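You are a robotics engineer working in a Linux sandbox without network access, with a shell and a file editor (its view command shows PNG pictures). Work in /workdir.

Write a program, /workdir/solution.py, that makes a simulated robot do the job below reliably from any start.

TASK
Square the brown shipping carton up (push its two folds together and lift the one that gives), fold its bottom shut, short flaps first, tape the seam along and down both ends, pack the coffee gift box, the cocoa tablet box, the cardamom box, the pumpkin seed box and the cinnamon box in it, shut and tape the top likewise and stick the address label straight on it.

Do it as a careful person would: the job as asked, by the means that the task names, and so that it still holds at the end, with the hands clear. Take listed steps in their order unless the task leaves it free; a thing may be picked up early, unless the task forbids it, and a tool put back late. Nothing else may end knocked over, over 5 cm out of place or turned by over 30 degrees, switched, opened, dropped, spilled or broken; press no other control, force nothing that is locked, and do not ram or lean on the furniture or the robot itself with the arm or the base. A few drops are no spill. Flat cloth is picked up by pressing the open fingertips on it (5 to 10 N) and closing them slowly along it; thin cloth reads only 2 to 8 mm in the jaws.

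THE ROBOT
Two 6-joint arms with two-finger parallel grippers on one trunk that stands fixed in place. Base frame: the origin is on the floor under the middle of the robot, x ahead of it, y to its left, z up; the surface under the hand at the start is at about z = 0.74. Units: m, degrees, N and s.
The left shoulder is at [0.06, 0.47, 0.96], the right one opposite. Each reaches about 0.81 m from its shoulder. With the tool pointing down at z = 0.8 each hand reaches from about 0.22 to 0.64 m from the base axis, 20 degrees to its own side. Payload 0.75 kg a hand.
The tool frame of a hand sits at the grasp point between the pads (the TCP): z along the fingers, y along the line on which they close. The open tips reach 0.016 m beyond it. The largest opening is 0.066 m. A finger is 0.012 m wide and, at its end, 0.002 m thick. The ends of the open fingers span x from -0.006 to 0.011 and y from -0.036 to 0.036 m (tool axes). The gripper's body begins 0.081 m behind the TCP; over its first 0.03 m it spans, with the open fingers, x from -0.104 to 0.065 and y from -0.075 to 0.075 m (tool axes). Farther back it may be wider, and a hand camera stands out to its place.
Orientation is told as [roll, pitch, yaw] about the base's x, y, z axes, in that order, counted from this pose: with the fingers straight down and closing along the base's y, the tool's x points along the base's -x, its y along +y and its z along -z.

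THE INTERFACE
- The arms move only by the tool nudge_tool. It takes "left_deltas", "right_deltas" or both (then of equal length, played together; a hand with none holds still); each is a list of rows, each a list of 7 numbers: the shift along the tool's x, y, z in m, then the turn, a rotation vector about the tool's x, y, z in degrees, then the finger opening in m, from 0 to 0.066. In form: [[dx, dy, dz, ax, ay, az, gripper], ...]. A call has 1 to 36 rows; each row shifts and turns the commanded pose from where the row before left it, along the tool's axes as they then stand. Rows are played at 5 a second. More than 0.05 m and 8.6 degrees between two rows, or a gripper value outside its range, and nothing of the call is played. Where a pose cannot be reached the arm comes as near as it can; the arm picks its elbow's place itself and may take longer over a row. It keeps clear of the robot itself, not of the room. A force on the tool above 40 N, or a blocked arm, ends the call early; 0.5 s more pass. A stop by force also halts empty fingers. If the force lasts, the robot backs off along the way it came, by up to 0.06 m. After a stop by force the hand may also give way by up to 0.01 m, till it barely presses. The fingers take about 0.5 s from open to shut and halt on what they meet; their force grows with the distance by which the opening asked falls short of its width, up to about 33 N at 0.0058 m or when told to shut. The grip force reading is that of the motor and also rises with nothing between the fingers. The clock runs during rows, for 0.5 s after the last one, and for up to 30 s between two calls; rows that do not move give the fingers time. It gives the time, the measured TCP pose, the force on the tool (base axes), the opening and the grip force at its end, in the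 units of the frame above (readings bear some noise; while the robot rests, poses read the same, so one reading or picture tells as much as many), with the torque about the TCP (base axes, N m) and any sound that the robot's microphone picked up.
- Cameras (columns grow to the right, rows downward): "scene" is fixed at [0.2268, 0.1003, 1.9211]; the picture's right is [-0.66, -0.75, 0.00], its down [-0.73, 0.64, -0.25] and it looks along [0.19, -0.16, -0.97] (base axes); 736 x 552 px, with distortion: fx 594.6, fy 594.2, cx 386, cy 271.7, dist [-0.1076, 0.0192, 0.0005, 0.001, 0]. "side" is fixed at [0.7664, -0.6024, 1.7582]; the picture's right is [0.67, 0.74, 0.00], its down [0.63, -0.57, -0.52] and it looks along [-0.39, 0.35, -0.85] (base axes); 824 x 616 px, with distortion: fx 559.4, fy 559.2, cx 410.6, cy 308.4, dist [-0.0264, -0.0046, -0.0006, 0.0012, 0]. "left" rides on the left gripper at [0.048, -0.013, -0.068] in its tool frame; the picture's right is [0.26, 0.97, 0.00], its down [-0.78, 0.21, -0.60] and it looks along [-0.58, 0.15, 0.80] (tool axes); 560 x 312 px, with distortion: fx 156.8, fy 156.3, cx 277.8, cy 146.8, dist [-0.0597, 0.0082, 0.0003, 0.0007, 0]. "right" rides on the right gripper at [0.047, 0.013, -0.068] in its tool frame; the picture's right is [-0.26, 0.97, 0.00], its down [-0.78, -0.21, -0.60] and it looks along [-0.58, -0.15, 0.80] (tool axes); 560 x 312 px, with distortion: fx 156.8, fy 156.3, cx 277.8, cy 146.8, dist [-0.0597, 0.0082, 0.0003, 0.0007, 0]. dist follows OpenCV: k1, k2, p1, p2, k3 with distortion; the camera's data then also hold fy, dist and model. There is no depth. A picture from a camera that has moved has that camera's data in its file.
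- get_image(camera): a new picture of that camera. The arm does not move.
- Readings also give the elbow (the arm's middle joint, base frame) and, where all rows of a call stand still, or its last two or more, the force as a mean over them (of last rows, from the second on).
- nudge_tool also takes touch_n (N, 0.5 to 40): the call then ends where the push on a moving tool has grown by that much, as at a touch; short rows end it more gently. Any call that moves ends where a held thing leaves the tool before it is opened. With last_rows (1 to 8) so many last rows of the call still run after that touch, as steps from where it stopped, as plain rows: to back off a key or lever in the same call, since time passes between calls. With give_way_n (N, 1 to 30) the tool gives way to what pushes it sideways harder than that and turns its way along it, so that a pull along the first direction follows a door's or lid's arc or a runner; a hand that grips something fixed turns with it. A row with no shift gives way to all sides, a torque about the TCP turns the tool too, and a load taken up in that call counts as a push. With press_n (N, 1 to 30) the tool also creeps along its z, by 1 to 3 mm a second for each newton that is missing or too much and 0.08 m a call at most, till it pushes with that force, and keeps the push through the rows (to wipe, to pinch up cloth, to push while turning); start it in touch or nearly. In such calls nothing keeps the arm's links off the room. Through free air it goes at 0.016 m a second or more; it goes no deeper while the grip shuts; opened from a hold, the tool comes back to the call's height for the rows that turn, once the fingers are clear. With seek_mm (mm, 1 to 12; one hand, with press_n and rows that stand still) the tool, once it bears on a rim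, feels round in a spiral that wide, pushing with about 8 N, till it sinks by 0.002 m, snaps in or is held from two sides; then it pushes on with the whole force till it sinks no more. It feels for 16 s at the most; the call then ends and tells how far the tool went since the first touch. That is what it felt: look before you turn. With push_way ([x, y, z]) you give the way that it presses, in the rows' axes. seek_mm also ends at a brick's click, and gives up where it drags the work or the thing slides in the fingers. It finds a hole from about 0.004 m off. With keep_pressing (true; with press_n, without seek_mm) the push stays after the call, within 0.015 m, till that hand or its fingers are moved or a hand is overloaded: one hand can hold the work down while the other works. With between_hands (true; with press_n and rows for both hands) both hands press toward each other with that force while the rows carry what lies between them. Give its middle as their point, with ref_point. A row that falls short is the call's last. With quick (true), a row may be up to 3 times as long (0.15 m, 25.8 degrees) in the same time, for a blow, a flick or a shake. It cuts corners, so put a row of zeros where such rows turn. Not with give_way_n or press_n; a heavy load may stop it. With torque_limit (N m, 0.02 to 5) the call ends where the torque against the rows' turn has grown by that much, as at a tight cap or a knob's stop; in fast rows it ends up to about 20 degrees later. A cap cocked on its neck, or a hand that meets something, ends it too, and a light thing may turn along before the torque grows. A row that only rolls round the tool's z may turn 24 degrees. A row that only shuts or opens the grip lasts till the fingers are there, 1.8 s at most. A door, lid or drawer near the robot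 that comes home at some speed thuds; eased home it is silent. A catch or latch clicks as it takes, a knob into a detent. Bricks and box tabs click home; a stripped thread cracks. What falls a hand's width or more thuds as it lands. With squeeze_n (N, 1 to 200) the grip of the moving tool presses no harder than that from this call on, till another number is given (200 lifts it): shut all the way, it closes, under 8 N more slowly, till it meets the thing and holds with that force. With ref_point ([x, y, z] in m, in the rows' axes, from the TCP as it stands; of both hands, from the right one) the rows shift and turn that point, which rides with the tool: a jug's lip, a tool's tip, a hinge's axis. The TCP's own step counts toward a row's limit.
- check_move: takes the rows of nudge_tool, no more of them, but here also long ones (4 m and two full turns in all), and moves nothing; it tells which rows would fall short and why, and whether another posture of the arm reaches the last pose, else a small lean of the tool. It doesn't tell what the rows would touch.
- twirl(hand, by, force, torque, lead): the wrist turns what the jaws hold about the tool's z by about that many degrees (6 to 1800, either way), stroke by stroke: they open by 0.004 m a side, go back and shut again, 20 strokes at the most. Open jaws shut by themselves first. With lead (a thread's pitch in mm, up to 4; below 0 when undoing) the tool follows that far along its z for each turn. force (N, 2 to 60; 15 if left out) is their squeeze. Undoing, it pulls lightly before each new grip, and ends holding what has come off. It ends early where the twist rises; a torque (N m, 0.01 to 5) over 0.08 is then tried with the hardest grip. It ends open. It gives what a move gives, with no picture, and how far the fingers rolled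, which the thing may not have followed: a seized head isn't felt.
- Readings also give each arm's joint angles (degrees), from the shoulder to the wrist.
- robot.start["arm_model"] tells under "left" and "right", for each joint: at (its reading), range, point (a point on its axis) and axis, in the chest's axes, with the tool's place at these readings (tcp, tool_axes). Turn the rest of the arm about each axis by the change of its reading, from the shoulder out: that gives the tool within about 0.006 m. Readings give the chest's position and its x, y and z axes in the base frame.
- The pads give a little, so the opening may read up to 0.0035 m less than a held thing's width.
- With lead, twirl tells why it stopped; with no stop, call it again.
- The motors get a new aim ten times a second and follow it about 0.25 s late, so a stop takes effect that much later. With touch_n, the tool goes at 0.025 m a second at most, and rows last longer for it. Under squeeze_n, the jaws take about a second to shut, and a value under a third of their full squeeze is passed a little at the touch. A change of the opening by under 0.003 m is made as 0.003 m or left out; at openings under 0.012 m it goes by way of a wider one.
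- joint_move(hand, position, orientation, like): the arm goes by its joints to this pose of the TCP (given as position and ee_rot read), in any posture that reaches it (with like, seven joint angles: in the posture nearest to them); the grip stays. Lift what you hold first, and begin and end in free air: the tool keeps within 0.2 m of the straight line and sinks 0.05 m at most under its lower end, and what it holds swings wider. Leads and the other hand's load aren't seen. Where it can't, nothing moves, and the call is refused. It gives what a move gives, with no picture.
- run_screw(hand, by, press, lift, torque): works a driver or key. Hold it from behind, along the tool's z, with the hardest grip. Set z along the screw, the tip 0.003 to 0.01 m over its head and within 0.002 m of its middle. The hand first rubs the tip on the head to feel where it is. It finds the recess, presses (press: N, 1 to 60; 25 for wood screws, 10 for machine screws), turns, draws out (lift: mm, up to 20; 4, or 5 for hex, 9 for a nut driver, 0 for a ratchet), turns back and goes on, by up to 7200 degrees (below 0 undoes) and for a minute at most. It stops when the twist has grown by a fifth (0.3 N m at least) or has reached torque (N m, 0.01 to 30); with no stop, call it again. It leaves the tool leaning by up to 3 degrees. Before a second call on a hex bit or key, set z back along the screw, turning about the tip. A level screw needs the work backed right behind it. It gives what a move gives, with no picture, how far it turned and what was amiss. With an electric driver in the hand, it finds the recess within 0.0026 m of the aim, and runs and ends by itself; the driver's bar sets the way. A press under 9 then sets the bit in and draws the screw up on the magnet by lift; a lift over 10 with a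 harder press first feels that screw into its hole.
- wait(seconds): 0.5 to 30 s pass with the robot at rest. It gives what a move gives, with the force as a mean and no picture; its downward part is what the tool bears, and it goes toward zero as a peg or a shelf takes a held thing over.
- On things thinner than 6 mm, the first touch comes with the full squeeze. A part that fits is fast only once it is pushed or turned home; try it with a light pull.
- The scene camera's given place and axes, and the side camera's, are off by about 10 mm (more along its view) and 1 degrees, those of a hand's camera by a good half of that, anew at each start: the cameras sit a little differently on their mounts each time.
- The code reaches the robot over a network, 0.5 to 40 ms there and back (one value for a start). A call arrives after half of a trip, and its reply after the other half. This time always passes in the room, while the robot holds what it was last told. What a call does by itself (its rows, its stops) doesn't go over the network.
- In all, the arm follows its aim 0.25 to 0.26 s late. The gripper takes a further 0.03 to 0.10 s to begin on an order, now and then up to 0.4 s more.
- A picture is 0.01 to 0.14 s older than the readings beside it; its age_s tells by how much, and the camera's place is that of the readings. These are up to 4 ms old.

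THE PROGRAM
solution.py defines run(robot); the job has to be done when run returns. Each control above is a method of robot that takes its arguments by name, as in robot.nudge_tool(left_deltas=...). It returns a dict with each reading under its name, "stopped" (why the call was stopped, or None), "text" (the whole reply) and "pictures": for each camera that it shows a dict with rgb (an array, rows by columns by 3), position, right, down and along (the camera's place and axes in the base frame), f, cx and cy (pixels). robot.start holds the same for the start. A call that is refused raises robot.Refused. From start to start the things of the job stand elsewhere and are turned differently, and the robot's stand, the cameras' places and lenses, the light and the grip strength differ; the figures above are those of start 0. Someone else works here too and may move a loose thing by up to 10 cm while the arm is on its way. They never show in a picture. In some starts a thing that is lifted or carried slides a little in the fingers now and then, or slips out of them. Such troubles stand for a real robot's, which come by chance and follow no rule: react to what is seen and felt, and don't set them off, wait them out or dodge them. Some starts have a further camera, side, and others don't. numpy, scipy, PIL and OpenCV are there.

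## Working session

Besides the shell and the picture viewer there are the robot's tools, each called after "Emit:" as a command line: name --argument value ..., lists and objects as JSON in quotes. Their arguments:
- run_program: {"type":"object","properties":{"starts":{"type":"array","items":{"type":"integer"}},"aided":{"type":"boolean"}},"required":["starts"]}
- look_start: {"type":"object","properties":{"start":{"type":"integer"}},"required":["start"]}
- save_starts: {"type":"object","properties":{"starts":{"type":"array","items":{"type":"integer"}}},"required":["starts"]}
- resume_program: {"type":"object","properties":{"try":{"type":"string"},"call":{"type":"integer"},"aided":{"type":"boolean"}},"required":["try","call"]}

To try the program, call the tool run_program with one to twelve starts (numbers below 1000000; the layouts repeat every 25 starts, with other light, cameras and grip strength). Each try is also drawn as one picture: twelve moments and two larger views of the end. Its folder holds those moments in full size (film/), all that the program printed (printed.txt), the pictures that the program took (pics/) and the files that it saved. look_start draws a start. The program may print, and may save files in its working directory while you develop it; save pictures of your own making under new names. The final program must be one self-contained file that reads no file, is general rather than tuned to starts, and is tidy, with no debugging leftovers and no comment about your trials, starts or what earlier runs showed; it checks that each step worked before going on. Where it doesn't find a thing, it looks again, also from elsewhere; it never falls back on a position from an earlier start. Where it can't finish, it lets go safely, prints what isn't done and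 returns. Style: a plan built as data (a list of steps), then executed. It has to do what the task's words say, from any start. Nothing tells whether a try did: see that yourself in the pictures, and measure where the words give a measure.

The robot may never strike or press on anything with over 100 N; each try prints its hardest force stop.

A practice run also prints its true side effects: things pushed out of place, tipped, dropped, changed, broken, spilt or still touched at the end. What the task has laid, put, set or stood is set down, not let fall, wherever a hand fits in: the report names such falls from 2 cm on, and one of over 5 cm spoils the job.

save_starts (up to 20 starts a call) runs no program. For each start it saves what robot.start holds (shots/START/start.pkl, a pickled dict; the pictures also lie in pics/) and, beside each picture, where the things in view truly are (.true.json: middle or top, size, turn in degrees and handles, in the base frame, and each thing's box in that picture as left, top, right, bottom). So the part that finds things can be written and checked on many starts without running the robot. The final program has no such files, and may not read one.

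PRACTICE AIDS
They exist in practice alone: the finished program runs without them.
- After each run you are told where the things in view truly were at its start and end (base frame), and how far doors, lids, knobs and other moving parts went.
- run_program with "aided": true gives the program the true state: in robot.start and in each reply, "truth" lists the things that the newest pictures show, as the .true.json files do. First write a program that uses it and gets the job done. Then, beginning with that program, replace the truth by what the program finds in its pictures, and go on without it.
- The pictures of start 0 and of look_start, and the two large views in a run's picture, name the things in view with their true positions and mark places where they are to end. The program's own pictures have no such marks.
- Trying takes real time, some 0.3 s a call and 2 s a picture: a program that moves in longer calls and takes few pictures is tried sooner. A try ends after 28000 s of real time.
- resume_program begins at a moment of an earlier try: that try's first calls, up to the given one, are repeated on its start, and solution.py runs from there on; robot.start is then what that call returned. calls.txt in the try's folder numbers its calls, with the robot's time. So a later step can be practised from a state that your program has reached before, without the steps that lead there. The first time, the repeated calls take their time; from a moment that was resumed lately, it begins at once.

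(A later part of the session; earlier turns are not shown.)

```bash
cd /workdir; cat src/f_square.py src/g_fold.py; cat tools/tape.sh tools/res.sh tools/full.sh
```

```text
# --------------------------------------------------------------------------- squaring the carton up

AJAR = 15  # so far the lying carton stays open, at least, once its creases have given


def open_carton(job):
    """Push the folds of the flat carton together and lift the right one, so that the creases give."""
    rig, (origin, yaw, level, opening) = job.rig, job.site
    if level != LYING or opening > AJAR:
        return
    axes, ajar = rot_z(yaw), opening if opening > 5 else 0
    shift = np.clip(origin[1] + 0.06, 0.02, 0.15)  # lets both hands reach when the walls stand
    outward = max(0.335 - (origin + axes @ vec(-0.1, -0.076, 0))[0], 0)  # leaves room for a hand at the near flaps

    def hand(way, y, z, lean, x):
        return tips_at(origin + axes @ vec(x - 0.015, way * y, TABLE + z),
                       axes @ aim(vec(0, -way * sin(lean), -cos(lean)), x=way * Y), 0.04)

    def at_folds(out, left_z, right_z, lean=5, angle=ajar):
        return (hand(1, LENGTH / 2 + out, left_z, lean, 0),
                hand(-1, LENGTH / 2 + WIDTH * cos(angle) + out, right_z + WIDTH * sin(angle), lean, 0))

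    def opened(angle, x, slack=0):
        slid, share = shift * ramp(angle, 30, 90), ramp(angle, 35, 85)
        return (hand(1, LENGTH / 2 - 0.06 * share * cos(angle) + slack - slid, 0.06 * share * sin(angle), 15 + 23 * share, x),
                hand(-1, LENGTH / 2 + WIDTH * cos(angle) + 0.002 + slid, WIDTH * sin(angle) - 0.02 * share, 15 + 13 * share, x))

    def squeezed(angle, force):
        """Fingers at the table bear on it, or they would ride up over the folds."""
        left, right = at_folds(0.001, 0, 0.001, 15, max(angle, ajar))
        push = force * unit(right.p - left.p)
        return rig.left.pushing(left, push - 2.5 * Z), rig.right.pushing(right, -push - (0 if angle else 1.5) * Z)

    rig.swing(PARKED, PARKED)
    rig.swing(*at_folds(-0.01, 0.12, 0.12))
    rig.move(*at_folds(-0.005, 0.03, 0.035))
    rig.settle()
    rig.follow([at_folds(0, 0.018, 0.022), at_folds(0.017, 0.015, 0.018), at_folds(0.017, -0.001, -0.002)], step=0.005)
    rig.move(*squeezed(0, 6), step=0.005)
    for force in (21, 27, 32):
        rig.move(*squeezed(0, force), step=0.005, rest=2)
        forces('push')
        apart = norm(rig.left.tips - rig.right.tips)
        require(ajar or apart > LENGTH + WIDTH - 0.012, "the fingers have slipped over the carton's folds")
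        rig.follow([squeezed(8, force), squeezed(16, force), squeezed(23, 0.7 * force)], step=0.003)
        forces('lift')
        if ajar or norm(rig.left.tips - rig.right.tips) < apart - 0.0035 or DRY:
            break
        rig.move(*squeezed(0, 8), step=0.005)
    else:
        raise Trouble("the carton's creases do not give")
    rig.follow([opened(angle, outward * ramp(angle, 35, 85)) for angle in (30, 40, 50, 60, 70, 80, 86)], step=0.008)
    forces('wide'); angles('wide')
    rig.follow([opened(angle, outward, 0.02) for angle in (76, 65, 50, 35)], step=0.012)
    rig.back_off(0.15)
    job.inspect(*(Carton(Site(origin + outward * axes[:, 0], yaw, LYING, angle), wall_doubt=12) for angle in (24, 6)))
    require(job.site.opening > AJAR, "the carton has stayed flat")


def holds_flap(arm):
    return 0.001 < arm.gap < 0.006


def stand_carton_up(job):
    """Take the carton by its upper bottom flap and stand it on its top flaps."""
    rig, (centre, yaw, level, opening) = job.rig, job.site
    if level != LYING:
        return
    origin, axes = centre + TABLE * Z, rot_z(yaw)
    site = Site(vec(0.39, -0.06, 0), 105, ON_FLAPS, 45)
    edge, grip = (LONG_HINGE + FLAP) * X, vec(-0.101, -0.095, SHEET + WIDTH * sin(opening))

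    def raised(angle, pitch, gap=0):
        return Pose(origin + axes @ (edge + rot_y(angle) @ (grip - edge)), axes @ rot_y(pitch) @ aim(heading(32), y=-Z), gap)

    def carried(angle, lift):
        """The flap gives under the carton's weight, so the fingers turn ahead of it."""
        pose, share = raised(angle, angle + 7), ramp(angle, 24, 80)
        foot, turn = origin + axes @ edge, site.yaw - 90 - yaw
        shift = flat(site.at(grip[1] + WIDTH * cos(opening), WIDTH / 2, 0) - foot - rot_z(turn) @ (raised(90, 90).p - foot))
        return Pose(foot + shift * share + rot_z(turn * share) @ (pose.p - foot) + lift * Z, rot_z(turn * share) @ pose.R, 0)

    site, ready = job.room_for(site, right=carried(90, 0.02), margin=0.035), backed(raised(0, 45, OPEN), 0.06)
    rig.swing(right=[shifted(ready, 0.08 * Z), ready])
    rig.settle("right")
    rig.move(right=[raised(0, 45, OPEN), raised(8, 40, 0.05), raised(16, 34, 0.03), raised(24, 32)], step=0.012, rest=4)
    angles('pinch %.4f'%rig.right.gap)
    require(holds_flap(rig.right), "the flap is not between the fingers")
    rig.move(right=[carried(55, 0.02), carried(72, 0.04), carried(90, 0.04)], step=0.015, turn=4, rest=3, by_joints=True)
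    angles('hang %s'%mm(site.centre))
    hanging = rig.right.lag[2]
    for lift in np.arange(0.025, -0.011, -0.007):
        rig.move(right=carried(90, lift), step=0.007, rest=0)
        if rig.right.lag[2] > hanging + 0.006:
            break
    angles('up %.3f'%lift)
    rig.grip(right=0.03)
    rig.move(right=backed(rig.right.goal, 0.09))
    job.inspect(*(Carton(site._replace(opening=angle), wall_doubt=8) for angle in (30, 45)), Carton(job.site))
    require(job.site.level == ON_FLAPS, "the carton does not stand")


def pinching_short_flaps(site, up, gap):
    return [Pose(site.at(way * LENGTH / 2, way * 0.01, up), aim(site.across * sin(tilt) - Z * cos(tilt), x=-site.across), gap)
            for way, tilt in ((1, 12), (-1, 18))]


def pinch_flaps(rig, pinching):
    """Bring both hands down over two standing flaps and close them."""
    rig.swing(*(backed(pose, 0.07) for pose in pinching(0.113, 0.04)))
    rig.settle()
    rig.move(*pinching(0.113, 0.04), step=0.012)
    rig.grip(left=0, right=0)
    require(all(map(holds_flap, rig.arms.values())), "a flap is not between the fingers")


def set_down(rig, pinching):
    rig.move(*pinching(0.106, 0), step=0.005)
    rig.grip(left=0.03, right=0.03)
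    rig.back_off(0.07)


def square_carton(job):
    """Hold the carton by its short flaps and bend it past square, as it springs back."""
    rig = job.rig
    if abs(job.site.opening - 90) < 12:
        return
    pinch_flaps(rig, partial(pinching_short_flaps, job.site))
    square = job.room_for(Site(vec(0.41, -0.015, 0), 92, ON_FLAPS))
    past = job.room_for(Site(square.centre, 88, ON_FLAPS, 143))
    stages = [vec(*site.centre, site.yaw, site.opening) for site in (job.site, square, past, square)]
    for one, other in zip(stages, stages[1:]):
        rig.follow([pinching_short_flaps(Site(v[:3], v[3], ON_FLAPS, v[4]), 0.128, 0) for v in np.linspace(one, other, 5)],
                   step=0.012, turn=5)
        angles('stage')
    set_down(rig, partial(pinching_short_flaps, square))
    job.inspect(*(Carton(square._replace(opening=angle), wall_doubt=8) for angle in (87, 70)))
    require(abs(job.site.opening - 90) < 12, "the carton is not square")


# --------------------------------------------------------------------------- folding flaps

WORK_SITE = Site(vec(0.42, -0.03, 0), 157, ON_FLAPS)
TRAPPED = 104  # so far the left hand goes to hold the back flap down


def on_flap(hinge, outward, angle, radius, off):
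    """A point so far off the outer face of a flap that is folded in by that angle."""
    return hinge + radius * (Z * cos(angle) - outward * sin(angle)) + (off + SHEET / 2) * (outward * cos(angle) + Z * sin(angle))


def on_short_flap(site, way, angle, radius, pitch, off=0, across=0, gap=0):
    """Fingertips on the short flap at the left hand's end (way 1) or at the right hand's (way -1)."""
    point = on_flap(site.at(way * LENGTH / 2, across, SHORT_HINGE), way * site.along, angle, radius,
                    off + 0.005 * abs(sin(pitch - angle)))
    return tips_at(point, pointing(yaw_of(-way * site.along), pitch, -1), gap)


def come_down_to(rig, poses, height=0.06):
    rig.swing(*(pose and shifted(pose, height * Z) for pose in poses))
    rig.move(*poses)
    rig.settle(*(side for side, pose in zip(SIDES, poses) if pose))


def card_shows(view, site, alongs, acrosses):
    """Whether the view has card at those places in the carton's upper opening, as far as they are in sight."""
    points = np.array([site.at(along, across, LONG_HINGE) for along, across in grid(alongs, acrosses)])
    points = points[view.shows(points)]
    log('lid', len(points), len(points) and evidence(view, "card", points[None])[0])
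    return len(points) < 10 or evidence(view, "card", points[None])[0] > 0.65


def fold_bottom_short_flaps(job):
    """Fold both short flaps in, and then far down into the carton so that they stay level."""
    rig, site = job.rig, job.site

    def astride(angle, off=0):
        """One finger stays outside the front flap and so keeps the carton square."""
        return [on_short_flap(site, way, angle, 0.065, 70, off, -WIDTH / 2, 0.03) for way in (1, -1)]

    def midway(angle, radius, pitch, off=0):
        return [on_short_flap(site, way, angle, radius, pitch, off) for way in (1, -1)]

    come_down_to(rig, astride(0, 0.025))
    rig.follow([astride(angle) for angle in (0, 15, 30, 45, 60, 75, 88)], step=0.006)
    angles('in')
    rig.follow([astride(angle) for angle in (70, 50, 30, 15)], step=0.012)
    rig.back_off(0.07)
    angles('out')
    come_down_to(rig, midway(30, 0.06, 68, 0.012))
    stroke = [midway(*stage) for stage in ((50, 0.06, 72), (70, 0.06, 78), (90, 0.055, 82), (110, 0.05, 86),
                                           (140, 0.045, 92), (160, 0.045, 98), (175, 0.045, 103), (190, 0.045, 104))]
    rig.follow(stroke, step=0.007)
    angles('deep')
    rig.follow(stroke[4::-1], step=0.012)
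    rig.back_off(0.08)
    view = job.inspect(Carton(site, SHORTS_IN))
    require(all(card_shows(view, job.site, way * np.arange(0.05, 0.066, 0.005), np.arange(-0.05, 0.051, 0.005)) for way in (1, -1)),
            "a short flap has sprung back")


def pinching_long_flaps(site, up, gap):
    return [Pose(site.at(way * along, way * WIDTH / 2, up), aim(-Z * cos(tilt) - site.along * sin(tilt), x=way * site.along), gap)
            for way, along, tilt in ((1, 0.042, 30), (-1, 0.03, 0))]


def move_carton(job, site):
    """Carry the carton by its long flaps to the site, unless it stands there or these are folded already."""
    rig, start, end, flaps = job.rig, job.site, job.room_for(site), job.carton.flaps
    if (norm(end.centre - start.centre) < 0.012 and abs(end.yaw - start.yaw) < 4) or flaps[:2].max() > 10:
        return
    pinch_flaps(rig, partial(pinching_long_flaps, start))
    rig.follow([pinching_long_flaps(Site(v[:3], v[3], site.level), 0.129, 0)
                for v in np.linspace((*start.centre, start.yaw), (*end.centre, end.yaw), 6)], step=0.012, turn=5)
    set_down(rig, partial(pinching_long_flaps, end))
    job.inspect(Carton(end, flaps), Carton(start, flaps))
    require(norm(job.site.centre - end.centre) < 0.03 and abs(job.site.yaw - end.yaw) < 8, "the carton has not come to its place")


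def leaning(site, back, out):
    """The left hand's axes, with its wrist by these angles toward the robot's end of the seam and toward the back wall."""
    return aim(-Z - tan(back) * site.along - tan(out) * site.across, y=site.across)


def on_long_flaps(site, angle, along, off=0):
    """The left fingertips on the back flap, so far along the seam, and the right ones on the middle of the front flap."""
    back, front = (on_flap(site.at(at, way * WIDTH / 2, LONG_HINGE), way * site.across, angle, 0.06, off + 0.003)
                   for way, at in ((1, along), (-1, 0)))
    return (tips_at(back, leaning(site, 35, np.interp(angle, (0, 45, 90), (28, 22, 10))), 0),
            tips_at(front, pointing(site.yaw - 90, 56), 0))


def on_seam(site, up, along=0, across=0, gap=0.05, back=48, out=0):
    """The left fingertips on both sides of the seam."""
    return tips_at(site.at(along, across, LONG_HINGE + up), leaning(site, back, out), gap)


def lid_shows(view, site, way):
    """Whether the back flap (way 1) or the front one (way -1) covers the gap between the short flaps."""
    return card_shows(view, site, np.arange(-0.025, 0.026, 0.005), way * np.arange(0.015, 0.066, 0.005))


def fold_long_flaps(job, along=0):
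    """Fold both long flaps down, and leave the left hand holding them; it may be holding the back one already."""
    rig, site = job.rig, job.site
    held = TRAPPED if norm(rig.left.tips - site.at(0, 0, LONG_HINGE)) < 0.12 else 0
    back, front = on_long_flaps(site, 0, along, 0.024)
    come_down_to(rig, (None if held else back, front))
    rig.follow([(on_long_flaps(site, max(angle, held), along)[0], on_long_flaps(site, angle, along)[1])
                for angle in (0, 15, 30, 45, 60, 75, 90, 100)], step=0.006)
    angles('long')
    aside, along = tips_at(site.at(along / 2 - 0.035, -0.045, LONG_HINGE - 0.015), pointing(site.yaw - 90, 56), 0), max(along, 0.03)
    rig.move(on_seam(site, -0.015, along, 0.02, 0, 40, 10), aside, step=0.006)
    rig.move(left=on_seam(site, -0.005, along, 0, 0.05, 44, 10), step=0.006, rest=3)
    rig.move(left=on_seam(site, -0.022, along), step=0.006)
    rig.move(right=backed(aside, 0.12), step=0.015)
    rig.move(left=on_seam(site, -0.027, along), step=0.006)
    log('tips',mm(rig.left.tips-site.at(along,0,LONG_HINGE)))
    rig.swing(right=PARKED)
    view = job.glance()
    require(view and abs(rig.left.tips[2] - site.level - LONG_HINGE) < 0.012 and all(lid_shows(view, job.site, way) for way in (1, -1)),
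            "the long flaps do not lie flat")
#!/bin/bash
# tape.sh run [first stroke] [last stroke] [pattern]
grep -E "measured|want \[|SND|TROUB|orange" runs/$1/log.txt | sed -E 's/ +/ /g; s/\[ /[/g; s/ax \[[^]]*\] //; s/ fl 90 90//; s/gap.*//; s/roller in hand//; s/ want//' | awk -v a=${2:-1} -v b=${3:-9} '/measured/{n++} n>=a && n<=b' | cut -c1-110 | grep -E "measured|SND|TROUB|orange|${4:-.}"
#!/bin/bash
# res.sh run call upto [most]
printf "exec(open('/workdir/dev/h.py').read())\ndef run(robot): drive(robot,('$1',$2),'$3',${4:-1})\n" > /workdir/solution.py
#!/bin/bash
printf "exec(open('/workdir/dev/h.py').read())\ndef run(robot): drive(robot,most=${1:-3})\n" > /workdir/solution.py
```

```bash
cd /workdir; ls runs | tail -30; tools/tape.sh 100_start2 1 2; echo; tools/tape.sh 100_start1 1 2
```

```text
089_start5
089_start7
090_start13
090_start22
090_start24
090_start4
090_start5
090_start7
091_start13
092_start13
093_start11
093_start22
093_start24
093_start4
094_start22
094_start24
094_start4
095_start4
095_start5
095_start7
096_start13
096_start5
096_start7
097_start13
098_start5
099_start13
100_start0
100_start1
100_start2
100_start5
measured [187 27 1] ['0.78', '0.56'] 160  [178 30 1] turn [0.2 0.9 -0.1] 
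 164 [-139 10] 84 true [-139 2 24] al 80 lag [-11 -7 1] slid [-1 -2] 0.1 rips 1
 165 [-139 48] 82 true [-134 3 65] al 78 lag [-7 -7 5] slid [-1 -2] 0.1 rips 2
 166 [-120 66] 80 true [-94 8 83] al 85 lag [0 -2 2] slid [-1 -2] 0.1 rips 0
 167 [-118 82] 80 true [-94 6 94] al 85 lag [0 -2 0] slid [-1 -2] 0.1 rips 0
 168 [-107 76] 78 true [-96 6 87] al 80 lag [0 -1 3] slid [-1 -2] 0.1 rips 0
 169 [-107 70] 77 true [-92 5 71] al 79 lag [2 -1 10] slid [-2 -1] 0.2 rips 1
 170 [-90 70] 76 true [-71 3 72] al 80 lag [0 -3 10] slid [-1 -1] 0.2 rips 1
SND 174 snap rip
 174 [-40 70] 66 true [-14 3 73] al 71 lag [0 -4 15] slid [-2 -1] 0.2 rips 2
 175 [20 70] 52 true [43 4 72] al 57 lag [-2 -4 17] slid [-1 -1] 0.2 rips 5
 176 [70 70] 40 true [88 4 72] al 45 lag [-4 -4 20] slid [-1 -1] 0.2 rips 6
 178 [100 70] 34 true [117 3 72] al 38 lag [-5 -4 21] slid [-2 -1] 0.1 rips 7
 179 [120 70] 33 true [142 2 59] al 40 lag [-4 -5 11] slid [-2 -1] 0.1 rips 7
 180 [139 70] 32 true [158 2 69] al 37 lag [-5 -4 11] slid [-2 -1] 0.1 rips 7
 181 [143 58] 30 true [155 7 66] al 33 lag [-4 -2 14] slid [-2 -1] 0.1 rips 7
 182 [139 41] 30 true [140 4 51] al 31 lag [2 -3 15] slid [-2 -1] 0.1 rips 8
 183 [139 41] 30 true [139 3 51] al 31 lag [4 -3 15] slid [-2 -1] 0.2 rips 8
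 184 [139 41] 30 true [139 4 50] al 30 lag [5 -3 15] slid [-2 -1] 0.2 rips 8
 185 [139 41] 30 true [139 3 50] al 30 lag [6 -4 15] slid [-2 -1] 0.1 rips 8
 186 [139 41] 30 true [138 4 52] al 30 lag [7 -4 15] slid [-2 -1] 0.1 rips 8
 187 [151 46] 30 true [145 2 60] al 28 lag [-5 -3 9] slid [-2 -1] 0.2 rips 8
 188 [139 41] 30 true [134 3 63] al 25 lag [13 -4 15] slid [-2 -1] 0.3 rips 9
 189 [139 29] 30 true [133 3 64] al 24 lag [14 -4 25] slid [-2 -1] 0.3 rips 9
 190 [151 34] 30 true [141 1 58] al 26 lag [-4 -4 14] slid [-2 -1] 0.3 rips 9
 191 [139 29] 30 true [138 2 51] al 27 lag [14 -4 18] slid [-2 -1] 0.3 rips 10
 192 [139 14] 30 true [140 1 32] al 28 lag [12 -4 18] slid [-3 0] 0.2 rips 11
 193 [151 19] 30 true [149 -1 31] al 29 lag [-4 -3 11] slid [-3 0] 0.2 rips 11
 194 [139 14] 30 true [139 1 30] al 28 lag [12 -4 16] slid [-3 0] 0.2 rips 11
 195 [139 18] 38 true [139 2 25] al 36 lag [7 -4 2] slid [-3 0] 0.3 rips 0
 196 [139 15] 46 true [138 2 26] al 44 lag [6 -2 7] slid [-3 0] 0.2 rips 0
SND 197 snap
 197 [139 12] 52 true [139 1 22] al 51 lag [7 -3 7] slid [-3 0] 0.2 rips 0
 orange [0.86 0.09 0.02 0.67 0.84 0.82 0.8 0.75] 1.0
TROUBLE 212 check_tape the seam is not taped all along
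measured [187 28 2] ['0.58', '0.59'] 252  [177 30 0] turn [0.2 1.3 -0. ] 
 256 [-139 10] 84 true [-139 2 23] al 79 lag [-10 -6 0] slid [-1 -1] 0.0 rips 1
 257 [-139 48] 82 true [-135 4 64] al 77 lag [-6 -6 3] slid [-1 -1] 0.0 rips 3
 258 [-120 66] 80 true [-95 7 82] al 85 lag [0 -1 2] slid [-1 -1] 0.0 rips 0
 259 [-118 82] 80 true [-96 5 93] al 84 lag [1 -1 -1] slid [-1 -1] 0.0 rips 0
 260 [-107 76] 78 true [-96 4 85] al 80 lag [1 -1 2] slid [-1 -1] 0.0 rips 0
 261 [-107 70] 77 true [-94 2 72] al 79 lag [2 -1 10] slid [-2 -1] 0.1 rips 1
 262 [-90 70] 76 true [-72 2 72] al 79 lag [1 -3 10] slid [-2 -1] 0.1 rips 1
SND 266 snap rip
 266 [-40 70] 66 true [-14 2 72] al 71 lag [0 -4 14] slid [-2 -1] 0.1 rips 2
 267 [20 70] 52 true [40 2 72] al 56 lag [-1 -4 15] slid [-2 -1] 0.1 rips 5
 268 [70 70] 40 true [86 1 73] al 43 lag [-2 -5 18] slid [-2 -1] 0.1 rips 7
 270 [100 70] 34 true [116 0 72] al 38 lag [-3 -6 19] slid [-2 -1] 0.1 rips 8
 271 [120 70] 33 true [141 -2 59] al 39 lag [-2 -6 9] slid [-2 -1] 0.1 rips 8
 272 [139 70] 32 true [156 -1 70] al 36 lag [-3 -6 10] slid [-2 -1] 0.1 rips 8
 273 [143 58] 30 true [156 1 64] al 33 lag [-3 -5 11] slid [-2 -1] 0.1 rips 8
 274 [139 41] 30 true [137 0 51] al 30 lag [4 -4 13] slid [-2 -1] 0.1 rips 9
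 275 [139 41] 30 true [138 -1 50] al 30 lag [6 -4 13] slid [-2 -1] 0.1 rips 9
 276 [139 41] 30 true [138 0 50] al 30 lag [7 -5 13] slid [-2 -1] 0.1 rips 9
 277 [139 41] 30 true [140 1 49] al 30 lag [8 -5 12] slid [-2 -1] 0.0 rips 9
 278 [139 41] 30 true [140 1 49] al 30 lag [9 -5 12] slid [-2 -1] 0.0 rips 9
 279 [151 46] 30 true [151 -2 53] al 30 lag [-3 -5 7] slid [-2 -1] 0.1 rips 9
 280 [139 41] 30 true [138 1 51] al 29 lag [9 -5 12] slid [-2 -1] 0.0 rips 9
 281 [139 29] 30 true [138 2 50] al 28 lag [11 -5 21] slid [-2 -1] 0.1 rips 9
 282 [151 34] 30 true [151 0 47] al 30 lag [-3 -6 12] slid [-2 -1] 0.1 rips 9
 283 [139 29] 30 true [140 3 42] al 29 lag [11 -4 16] slid [-2 -1] 0.1 rips 9
 284 [139 14] 30 true [140 1 29] al 29 lag [11 -5 16] slid [-2 -1] 0.1 rips 10
 285 [151 19] 30 true [153 -2 27] al 31 lag [-3 -5 10] slid [-2 -1] 0.1 rips 10
 286 [139 14] 30 true [140 1 26] al 29 lag [11 -4 15] slid [-2 -1] 0.1 rips 10
 287 [139 18] 38 true [139 2 23] al 37 lag [6 -4 0] slid [-2 0] 0.2 rips 0
 288 [139 15] 46 true [138 1 24] al 44 lag [7 -4 4] slid [-2 0] 0.2 rips 0
SND 289 snap
 289 [139 12] 52 true [141 3 21] al 51 lag [7 -4 5] slid [-2 0] 0.2 rips 0
 orange [0.85 0.11 0.02 0.65 0.85 0.83 0.8 0.76] 1.0
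TROUBLE 305 check_tape the seam is not taped all along

measured [188 29 15] ['0.45', '0.54'] 141  [179 32 15] turn [-0.5 -3. 1. ] 
 145 [-139 10] 84 true [-137 3 20] al 81 lag [-9 -5 -2] slid [-1 0] -0.1 rips 0
 146 [-139 48] 82 true [-138 2 56] al 78 lag [-9 -5 -4] slid [-1 0] -0.1 rips 0
 147 [-159 46] 85 true [-158 3 56] al 85 lag [2 -4 7] slid [-1 0] -0.1 rips 0
 151 [-139 10] 84 true [-135 7 0] al 80 lag [-11 -2 -13] slid [0 0] -0.2 rips 0
 152 [-139 48] 82 true [-137 9 36] al 78 lag [-10 -2 -15] slid [0 0] -0.2 rips 1
 153 [-120 66] 80 true [-133 10 63] al 76 lag [-5 1 -10] slid [0 0] -0.1 rips 0
 154 [-118 82] 80 true [-94 10 72] al 86 lag [-1 2 -13] slid [0 0] -0.1 rips 0
 155 [-107 76] 78 true [-96 10 71] al 82 lag [-1 1 -4] slid [0 0] -0.1 rips 0
SND 156 snap rip
 156 [-107 70] 77 true [-97 8 71] al 80 lag [2 -2 18] slid [0 0] -0.1 rips 1
 157 [-90 70] 76 true [-80 9 71] al 79 lag [0 -4 18] slid [0 0] -0.1 rips 2
 161 [-40 70] 66 true [-28 6 71] al 69 lag [0 -4 20] slid [0 1] -0.1 rips 4
 162 [20 70] 52 true [12 3 71] al 49 lag [0 -3 9] slid [0 1] 0.0 rips 6
 163 [70 70] 40 true [63 0 71] al 37 lag [1 -3 7] slid [0 1] 0.0 rips 9
 165 [100 70] 34 true [95 3 70] al 31 lag [0 -3 5] slid [-1 1] -0.2 rips 10
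 166 [120 70] 33 true [116 1 69] al 31 lag [0 -4 3] slid [-1 1] -0.2 rips 11
 167 [139 70] 32 true [170 1 34] al 44 lag [1 -3 -4] slid [-1 1] -0.2 rips 11
 168 [143 58] 30 true [168 6 28] al 40 lag [1 -2 -2] slid [-1 1] -0.2 rips 11
 169 [139 41] 30 true [139 2 16] al 37 lag [2 -3 -2] slid [-1 1] -0.2 rips 11
 170 [139 41] 30 true [141 2 14] al 37 lag [3 -3 -2] slid [-1 1] -0.2 rips 11
 171 [139 41] 30 true [140 1 14] al 37 lag [4 -3 -1] slid [-1 1] -0.2 rips 11
 172 [139 41] 30 true [140 0 13] al 37 lag [5 -3 -1] slid [-1 1] -0.2 rips 11
 173 [139 41] 30 true [139 0 14] al 36 lag [6 -3 -1] slid [-1 1] -0.2 rips 12
 174 [139 29] 30 true [140 -3 1] al 37 lag [8 -3 0] slid [-1 1] -0.2 rips 12
 175 [139 29] 30 true [139 -2 2] al 36 lag [9 -3 0] slid [-1 1] -0.2 rips 12
 176 [139 14] 30 true [139 -4 -11] al 36 lag [9 -4 2] slid [-1 1] -0.2 rips 12
 177 [139 18] 38 true [139 -8 -11] al 43 lag [5 -4 -12] slid [-1 1] -0.2 rips 0
 178 [139 15] 46 true [140 -4 -10] al 50 lag [5 -2 -9] slid [-1 1] -0.2 rips 0
 179 [139 12] 52 true [145 -5 -8] al 56 lag [9 -3 -4] slid [-1 1] -0.2 rips 0
 180 [139 9] 58 true [152 -5 -6] al 62 lag [13 -3 0] slid [-1 1] -0.2 rips 0
 181 [149 4] 62 true [157 -2 -8] al 65 lag [10 -3 2] slid [-1 1] -0.2 rips 0
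 182 [164 0] 66 true [169 -4 -13] al 69 lag [6 -3 1] slid [-1 1] -0.2 rips 0
 183 [179 -4] 66 true [170 -3 -20] al 67 lag [1 -3 -4] slid [-1 1] -0.2 rips 0
 184 [194 -8] 66 true [183 -4 -24] al 66 lag [1 -3 -5] slid [-1 1] -0.2 rips 0
SND 185 snap
 orange [0.06 0.88 0.85 0.87 0.85 0.83 0.81 0.75] 1.0
 orange [1.05 1.05 1.06 1.04 1.07 1.04] 0.83
 orange [-0.04 0.01 0.34 0.39 0.41 0.37] 1.0
measured [187 30 11] ['0.56', '0.55'] 395  [179 30 13] turn [-0.4 -2.4 0.3] 
 398 [-139 10] 84 true [-138 -2 10] al 81 lag [-10 -3 -11] slid [-2 0] 0.0 90 rips 1
 399 [-139 48] 82 true [-136 -1 48] al 79 lag [-9 -3 -13] slid [-2 0] 0.0 90 rips 1
 400 [-120 66] 80 true [-94 3 70] al 86 lag [-1 2 -9] slid [-2 0] 0.0 90 rips 0
 401 [-118 82] 80 true [-92 3 81] al 86 lag [-1 2 -13] slid [-2 0] 0.0 90 rips 0
 402 [-107 76] 78 true [-95 3 72] al 81 lag [-2 1 -10] slid [-2 0] 0.0 90 rips 0
SND 403 snap rip
 403 [-107 70] 77 true [-97 2 71] al 80 lag [-2 1 9] slid [-2 0] 0.0 90 rips 1
 404 [-90 70] 76 true [-78 -1 70] al 79 lag [-3 0 10] slid [-2 0] 0.0 90 rips 1
 408 [-40 70] 66 true [-25 -3 71] al 69 lag [-3 0 12] slid [-2 0] 0.1 90 rips 4
 409 [20 70] 52 true [30 -4 71] al 54 lag [-3 0 12] slid [-2 0] 0.1 90 rips 7
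 410 [70 70] 40 true [70 -6 70] al 39 lag [-2 1 6] slid [-2 0] 0.1 90 rips 9
 412 [100 70] 34 true [101 -7 70] al 33 lag [-2 1 6] slid [-2 0] -0.2 90 rips 10
 413 [120 70] 33 true [121 -9 70] al 32 lag [-2 1 3] slid [-2 0] -0.2 90 rips 11
 414 [139 70] 32 true [161 -9 49] al 40 lag [-3 0 -2] slid [-2 0] -0.2 90 rips 11
 415 [143 58] 30 true [157 -8 41] al 36 lag [-4 0 -3] slid [-2 0] -0.2 90 rips 11
 416 [139 41] 30 true [140 -11 28] al 34 lag [2 0 0] slid [-2 0] -0.2 90 rips 11
 417 [139 41] 30 true [140 -11 28] al 34 lag [3 0 1] slid [-2 0] -0.2 90 rips 11
 418 [139 41] 30 true [140 -11 28] al 34 lag [5 0 1] slid [-2 0] -0.2 90 rips 11
 419 [139 41] 30 true [140 -12 27] al 35 lag [6 0 2] slid [-2 0] -0.2 90 rips 12
 420 [139 41] 30 true [140 -11 27] al 34 lag [7 0 2] slid [-2 0] -0.2 90 rips 12
 421 [139 29] 30 true [140 -14 14] al 34 lag [7 0 1] slid [-2 0] -0.2 90 rips 12
 422 [139 29] 30 true [140 -14 14] al 34 lag [8 0 0] slid [-2 0] -0.2 90 rips 12
 423 [139 29] 30 true [139 -15 14] al 34 lag [9 0 0] slid [-2 0] -0.2 90 rips 12
 424 [139 14] 30 true [140 -14 0] al 34 lag [9 -1 0] slid [-2 0] -0.2 90 rips 12
 425 [139 18] 38 true [139 -15 2] al 41 lag [5 0 -10] slid [-2 0] -0.2 90 rips 0
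 426 [139 15] 46 true [138 -15 4] al 48 lag [4 1 -6] slid [-2 0] -0.2 90 rips 0
SND 427 snap
 427 [139 12] 52 true [140 -13 1] al 54 lag [5 1 -5] slid [-2 0] -0.2 90 rips 0
 orange [0.02 0.85 0.83 0.8 0.8 0.79 0.74 0.68] 1.0
 orange [1.05 1.05 1.07 1.05 0.39 0.88] 0.83
 orange [0.01 -0.05 -0.02 0. 0.12 0.62] 1.0
TROUBLE 446 check_tape the tape does not run down both ends
```

```bash
cd /workdir; cat dev/h.py; cat tools/brief.py
```

```text
"""development harness: builds src into one module, logs, records replies, checkpoints the job"""
import sys,glob,pickle,os,copy,types,time,json,traceback
_src=''.join(open(f).read() for f in sorted(glob.glob('/workdir/src/*.py')))
_path='/workdir/tmp/lib_%d.py'%os.getpid() if os.getcwd()=='/workdir' else os.path.abspath('lib.py')
if os.getcwd()!='/workdir': open(_path,'w').write(_src)
else:
    import linecache; linecache.cache[_path]=(len(_src),None,_src.splitlines(True),_path)
lib=types.ModuleType('lib'); sys.modules['lib']=lib; exec(compile(_src,_path,'exec'),lib.__dict__)
from lib import *
sys.path.insert(0,'/workdir/dev')
from truth import carton_truth,gun_truth
np.set_printoptions(precision=4,suppress=True,linewidth=200)
D=types.SimpleNamespace(n=0,truth={},gauge=(np.eye(3),np.zeros(3)),mute=False,job=None,record=True,out=None,step='',dry=False)
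def log(*a):
    if D.out: print(*a,file=D.out); return
    with open('log.txt','a') as f: print(*a,file=f)
lib.log=log; lib.DRY=False
def mm(v): return (np.asarray(v)*1000).round(0).astype(int)
lib.mm=mm
def loadall(f):
    o=[]; f=open(f,'rb')
    try:
        while 1: o.append(pickle.load(f))
    except EOFError: return o
def pack(r):
    r=dict(r); r['pictures']={k:{**p,'rgb':cv2.imencode('.png',p['rgb'])[1]} for k,p in r.get('pictures',{}).items()}; return r
def unpack(r):
    r=dict(r); r['pictures']={k:{**p,'rgb':cv2.imdecode(p['rgb'],1)} for k,p in r.get('pictures',{}).items()}; return r
def take(r):
    if 'truth' in r:
        T={t['name'].replace('brown shipping ',''):t for t in r['truth']}; has=any('flap' in k or 'wall' in k for k in T)
        D.truth={**{k:v for k,v in D.truth.items() if not(has and 'carton' in k)},**{k:v for k,v in T.items() if has or 'carton' not in k}}; D.stale=not has
_call=Rig.call
def call(s,name,**kw):
    D.n+=1; k=len(s.sounds)
    try: r=_call(s,name,**kw)
    except s.robot.Refused as e:
        log('REFUSED',D.n,name,str(e)[:100])
        if D.record: pickle.dump((D.n,name,None),open('replies.pkl','ab'))
        raise
    take(r)
    if 'left_position' in r: D.F=[vec(*r[k+'_contact_force']).round().astype(int) for k in SIDES]
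    if D.record: pickle.dump((D.n,name,pack(r)),open('replies.pkl','ab'))
    if r.get('stopped'): log('STOP',D.n,r['stopped'][:90])
    if [x for x in s.sounds[k:] if not(D.mute and x=='rip')]: log('SND',D.n,*s.sounds[k:])
    if 'out of reach' in r['text']: log('REACH',D.n)
    return r
Rig.call=call
Rig.__getstate__=lambda s:{k:v for k,v in s.__dict__.items() if k!='robot'}
def mark(name,step=None):
    if D.record: pickle.dump((D.n,name,step,pickle.dumps((D.job,D.gauge,D.truth))),open('marks.pkl','ab'))
    log('MARK',D.n,name)
lib.mark=mark
def restore(robot,run,call):
    n,name,step,blob=[m for m in loadall('/workdir/runs/%s/marks.pkl'%run) if m[0]==call][-1]
    D.job,D.gauge,D.truth=pickle.loads(blob); D.n=n; D.job.rig.robot=robot
    if type(robot).__name__=='Mock': robot.dry(D.job)
    return step
def setgauge():
    C=carton_truth(D.truth); c=D.job.carton
    if C: R=rot_z(c.yaw-yaw_of(C['R'][:,0])); D.gauge=R,c.centre-R@flat(C['t'])
def mine(p): return D.gauge[0]@vec(*p)+D.gauge[1]
def ct():
    C=carton_truth(D.truth)
    if C: C.update(R=D.gauge[0]@C['R'],t=mine(C['t']),c=mine(C['c']))
    return C
def angles(tag=''):
    if D.dry: return
    C=ct()
    if not C: return log(tag,D.n,'no truth')
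    R=C['R']; up=abs(R[2,0])>.7
    log(tag,D.n,'STALE'*getattr(D,'stale',0),'th=%.0f'%C['th'],'c' if up else 'o',mm(C['c' if up else 't']),'yaw=%.1f'%yaw_of(R[:,1 if up else 0]),'tilt=%.0f'%np.degrees(np.arccos(abs(R[2,0 if up else 2]))),*['%s=%.0f'%(k,v) for k,v in sorted(C['fl'].items(),key=lambda kv:kv[0][::-1]) if abs(v)>3],'lag',*[mm(a.lag) for a in D.job.rig.arms.values()])
lib.angles=angles
def forces(tag=''): log(tag,D.n,*[x for a,F in zip(D.job.rig.arms.values(),D.F) for x in('|',mm(a.tips),'lag',mm(a.lag),'F',F)])
lib.forces=forces
def snap(cam,tag=''):
    r=D.job.rig.call('get_image',camera=cam); cv2.imwrite('im%03d_%s_%s.png'%(D.n,tag,cam),r['pictures'][cam]['rgb'][:,:,::-1])
lib.snap=snap
def stepname(step):
    f=getattr(step,'func',step); k=getattr(step,'keywords',{})
    return f.__name__+('_'+k['name'][:4] if 'name' in k else '')
def logged(step,key,skip=None):
    def go(job,*a):
        if skip and skip(key): return
        name=stepname(step); mark(name,key); t0=time.process_time()
        try: step(job,*a)
        except Trouble as e: log('TROUBLE',D.n,name,e); angles('at'); D.troubles+=1; raise
        except Exception: log('CRASH',D.n,traceback.format_exc()[-700:]); D.troubles+=99; raise
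        if name=='survey': setgauge(); calib(job)
        angles('done %.0fs'%(time.process_time()-t0))
        if name==D.upto: mark('end',key and (key[0],key[1]+1)); raise Halt()
    return go
class Halt(BaseException): pass
def drive(robot,source=None,upto=None,most=3):
    """run PLAN from its start or from the mark source=(run, call); gives up after so many troubles"""
    D.upto=upto; D.troubles=0; first=[(0,0)]
    if source: first[0]=restore(robot,*source); job=D.job
    else: job=D.job=Job(robot); take(robot.start); D.record and pickle.dump((0,'start',pack(robot.start)),open('replies.pkl','ab'))
    lib.PLAN=[(n,[logged(st,(i,j),lambda key:key<first[0]) for j,st in enumerate(steps)]) for i,(n,steps) in enumerate(PLAN)]
    lib.survey=lib.PLAN[0][1][0]; rv=logged(review,None); lg=logged(let_go,None)
    def again(job): first[0]=(0,0) if not source else (first[0][0],0); rv(job)
    def leave(job):
        lg(job)
        if D.troubles>=most: raise Halt()
    lib.review=again; lib.let_go=leave; lib.print=lambda *a:(print(*a),log('PRINT',*a))
    try: log('PRINT','The carton is done' if all(carry_out(job,steps) for _,steps in lib.PLAN) else 'Not done')
    except Halt: pass
class Replay:
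    """gives back the recorded replies of a run"""
    class Refused(Exception): pass
    def __init__(s,run,call=0):
        s.R={n:(name,r) for n,name,r in loadall('/workdir/runs/%s/replies.pkl'%run)}; s.start=unpack(s.R[0][1]) if 0 in s.R else None; s.n=call; D.record=False; D.out=sys.stdout; D.n=call
    def __getattr__(s,name):
        def f(**kw):
            s.n+=1
            while s.R[s.n][0]!=name: s.n+=1
            if s.R[s.n][1] is None: raise s.Refused()
            return unpack(s.R[s.n][1])
        return f
def montage(ims,cols,name='m',scale=1):
    h=max(i.shape[0] for i in ims); w=max(i.shape[1] for i in ims); ims=list(ims)+[np.zeros((1,1,3),np.uint8)]*(-len(ims)%cols)
    P=[cv2.copyMakeBorder(np.uint8(i),0,h-i.shape[0],0,w-i.shape[1],0) for i in ims]
    M=np.vstack([np.hstack(P[i:i+cols]) for i in range(0,len(P),cols)])
    cv2.imwrite('/workdir/tmp/%s.png'%name,cv2.resize(M,None,fx=scale,fy=scale,interpolation=cv2.INTER_AREA)[:,:,::-1])
def draw(V,S,k=1):
    im=cv2.resize(np.uint8(V.rgb),None,fx=k,fy=k,interpolation=cv2.INTER_CUBIC); V.place()
    for sh in S:
        e=Sighting(V,sh,3)
        if not len(e.found): continue
        ok=np.zeros(len(e.found),bool); ok[e.found]=np.abs(e.misses())<1.2
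        for p,o in zip(V.project(e.points()),ok): cv2.circle(im,tuple(((p+.5)*k).astype(int)),int(k>1),(0,255,0) if o else (255,0,255),-1)
    return im
lib.draw=draw
def calib(job):
    o=[]
    for n,sh in job.loose.items():
        t=D.truth.get(n) or D.truth.get('red '+n)
        if t:
            p=mine(t['handles'][0] if 'gun' in n else t['centre']); o.append('%s %s %.1f'%(n[:4],mm(sh.value[:2]-p[:2]),wrap(sh.yaw-t['yaw']-(0 if 'gun' in n else 90)-yaw_of(D.gauge[0][:,0]),180)))
    log('  gauge',mm(mine((.45,0,0))-vec(.45,0,0))[:2],'%.2f'%yaw_of(D.gauge[0][:,0]),'edge %.3f'%job.near_edge,*o)
    for a in job.rig.arms.values(): log('  ',a.side,a.offsets.value.round(1),mm(a.seat.value[:3]),a.seat.value[3:5].round(1),mm(a.mount.value[:3]))
def report(job,shape,views,sightings):
    C=ct(); v=shape.value; e=''
    if C:
        up=abs(C['R'][2,0])>.7; e='err %s yaw %.1f th %.1f'%(mm(v[:2]-C['c' if up else 't'][:2]),wrap(v[2]-yaw_of(C['R'][:,1 if up else 0]),180),v[3]-C['th'])
    log('  seen',D.n,mm(v[:2]),v[2:].round(0).astype(int),e,'match',*['%.2f'%match([s]) for s in sightings])
    if D.record: cv2.imwrite('fit%03d.jpg'%D.n,np.vstack([cv2.resize(draw(views[0],[shape]),(560,420))]+[draw(V,[shape]) for V in views[1:]])[:,:,::-1])
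lib.report=report
def seen(job,name,view,sightings):
    sh=job.loose[name]; t=D.truth.get(name) or D.truth.get('red '+name); e=''
    if t: p=mine(t['handles'][0] if 'gun' in name else t['centre']); e='err %s %.1f'%(mm(sh.value[:2]-p[:2]),wrap(sh.yaw-t['yaw']-(0 if 'gun' in name else 90)-yaw_of(D.gauge[0][:,0]),180))
    log('  over',D.n,name[:4],mm(sh.value[:2]),'%.0f'%sh.yaw,e,'match %.2f'%match(sightings))
    if D.record: cv2.imwrite('fit%03d.jpg'%D.n,draw(view,[sh],2)[:,:,::-1])
lib.seen=seen
def confirmed(job,name,view,merit):
    if merit<.7 or view.arm: log('  confirm',D.n,name[:4],'hand' if view.arm else 'scene','%.2f'%merit)
lib.confirmed=confirmed
def keep(view):
    if D.record: cv2.imwrite('tape%03d.jpg'%D.n,np.uint8(view.rgb)[:,:,::-1])
lib.keep=keep
def truegun():
    """roller and axes of the gun in the right hand"""
    t=gun_truth(D.truth)
    if not t or D.dry: return None,None
    d=D.gauge[0]@t['d']; z=-D.job.rig.right.pose.R[:,2]; z=unit(z-d*(d@z)); G=np.c_[d,np.cross(z,d),z]@rot_z(-10.2)
    return mine(t['h'])+G@ROLLER,G
def inhand(tag=''):
    r,G=truegun(); a=D.job.rig.right; P=a.pose
    if r is not None: log(tag,D.n,'roller in hand',mm((r-P.p)@P.R),'turn',rotvec(P.R.T@G@DOWN@rot_z(180)).round(1),'gap',a.gap,'lag',mm(a.lag),a.q.round(0).astype(int))
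lib.inhand=inhand
def rolled(tag,want):
    r,G=truegun(); C=ct(); a=D.job.rig.right; site=D.job.site
    if r is None or not C: return
    t=heading(yaw_of(C['R'][:,1])); t=t*np.sign(t@site.along); M=np.array([t,np.cross(t,Z),Z]); x=-G[:,0]
    log(tag,D.n,'want',mm(want[:2]),want[2],'true',mm(M@(r-C['c'])),'al %.0f'%np.degrees(np.arctan2(x[2],x@t)),'ax',np.degrees(M@G[:,2])[[0,2]].round().astype(int),'lag',mm(M@a.lag),'slid',mm(M@(C['c']-site.centre))[:2],'%.1f'%wrap(yaw_of(t)-site.yaw),'fl',*['%.0f'%v for k,v in sorted(C['fl'].items()) if k[0] in 'fb' and v>20],'rips',D.job.rig.sounds.count('rip'))
lib.rolled=rolled; D.mute=True
def boxlog(name,arm,tag):
    if D.dry: return
    t=D.truth.get(name); C=ct(); site=D.job.site; M=np.array([site.along,site.across,Z]); o=[]
    if t:
        c=mine(t['centre']); P=arm.pose
        o=['hand',mm((c-P.p)@P.R),'tilt',t.get('tilt')]+(['at',mm(M@(c-site.centre-FLOOR*Z)),'yaw %.0f'%wrap(t['yaw']-90+yaw_of(D.gauge[0][:,0])-site.yaw,180)] if tag!='lifted' else [])
    if C and tag not in('lifted','over'): o+=['slid',mm(M@(C['c']-site.centre))[:2],*['%s=%.0f'%(k,v) for k,v in C['fl'].items() if k[1]=='t' and abs(v)>3]]
    log('  ',name[:4],tag,D.n,*o,'lag',mm(M@arm.lag),'gap',arm.gap)
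lib.boxlog=boxlog
def labellog(tag):
    if D.dry: return
    t=D.truth.get('address label'); f=D.truth.get('label feeder'); a=D.job.rig.left; site=D.job.site; M=np.array([site.along,site.across,Z])
    if t: c=mine(t['centre']); log('  label',tag,D.n,'hand',mm((c-a.tips)@a.pose.R),'site',mm(M@(c-site.at(0,0,LONG_HINGE))),'yaw',t['yaw'],'tilt',t['tilt'],'z',t['foot_top_z'],'size',t['size'],'feeder',f and (mm(f['centre'][:2]),f['yaw']),'gap',a.gap,'lag',mm(a.lag),mm(D.job.rig.right.lag))
    else: log('  label',tag,'unseen')
lib.labellog=labellog
exec(open('/workdir/dev/clash.py').read())
def views_at(run,call,count=3):
    """job and the last pictures up to that call, offline"""
    run=os.path.basename(glob.glob('/workdir/runs/%s*'%run)[0]); D.record=False; D.out=sys.stdout
    n0=max(m[0] for m in loadall('/workdir/runs/%s/marks.pkl'%run) if m[0]<call); restore(None,run,n0); job=D.job
    RR=[x for x in loadall('/workdir/runs/%s/replies.pkl'%run) if n0<x[0]<=call and x[2]]; want=[n for n,k,r in RR if k=='get_image'][-count:]; V=[]
    for n,k,r in RR:
        take(r)
        if 'left_position' in r:
            for a in job.rig.arms.values(): a.read(r)
        if n in want: (cam,p),=unpack(r)['pictures'].items(); V.append(job.eyes.view(cam,p))
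    return job,V
def trueshape():
    C=ct(); up=C['R'][2,0]; e='b' if up<0 else 't'; yaw=yaw_of(C['R'][:,1]*(1 if up<0 else -1)); o='fbrl' if up<0 else 'fblr'
    return Site(flat(C['c']),yaw,ON_FLAPS if up<0 else ON_BOTTOM,C['th'] if up<0 else 180-C['th']),[C['fl'].get(w+e,0) for w in o]
def wedgelog():
    if D.dry: return
    C=ct(); site=D.job.site; a=D.job.rig.right
    if not C: return
    t=heading(yaw_of(C['R'][:,1])); t=t*np.sign(t@site.along); M=np.array([t,np.cross(t,Z),Z])
    log('   right tips',mm(M@(a.tips-C['c'])-SHORT_HINGE*Z),'lag',mm(M@a.lag),'slid',mm(M@(C['c']-site.centre))[:2],'%.1f'%wrap(yaw_of(t)-site.yaw))
lib.wedgelog=wedgelog
"""python tools/brief.py run [context lines]"""
import sys,glob,re,os
ctx=int(sys.argv[2]) if len(sys.argv)>2 else 6
for d in sorted(sum((glob.glob('/workdir/runs/%s*'%r) for r in sys.argv[1].split(',')),[]),key=lambda d:(d.split('_')[0],int(d.split('start')[-1]))):
    if not os.path.exists(d+'/log.txt'): print(d,'no log'); continue
    L=[re.sub(r' +',' ',l.rstrip().replace('np.float64','').replace(' tilt=0','')).replace('[ ','[') for l in open(d+'/log.txt')]
    print('==',os.path.basename(d)); step=''; ev=[]; shown=-1
    for i,l in enumerate(L):
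        if l.startswith('MARK'): step=l.split()[2]; at=l.split()[1]
        elif l.startswith(('TROUBLE','CRASH')):
            if ev: print('  ','; '.join(ev)); ev=[]
            print('  @',step,at)
            for x in L[max(i-ctx,shown+1):i+(12 if l[0]=='C' else 2)]:
                if not x.startswith('MARK'): print('    ',x[:165])
            shown=i+1
        elif l.startswith(('STOP','REFUSED','REACH')) or l.startswith('SND') and not(l.endswith('snap') and 'tape' in step): ev.append('%s:%s'%(step,re.sub(r'stopped in |the force on the tool passed its limit at|\(the read.*','',l)[:70]))
        elif l.startswith(('PRINT Not','PRINT The','PRINT While')): ev.append(l[6:50])
        elif l.startswith('lid') and float(l.split()[-1])<.85 and int(l.split()[1])>9: ev.append(l[:12])
        elif l.startswith(' confirm') and 'hand' in l and float(l.split()[-1])<.68: ev.append(l)
        elif l.startswith(' orange') and min(map(float,l[l.index('[')+1:l.index(']')].split()))<.15: ev.append(l)
        elif l.startswith('label'): ev.append(re.sub(r'(\.\d\d)\d+',r'\1',l))
    print('  ','; '.join(ev),'| last',step)
```

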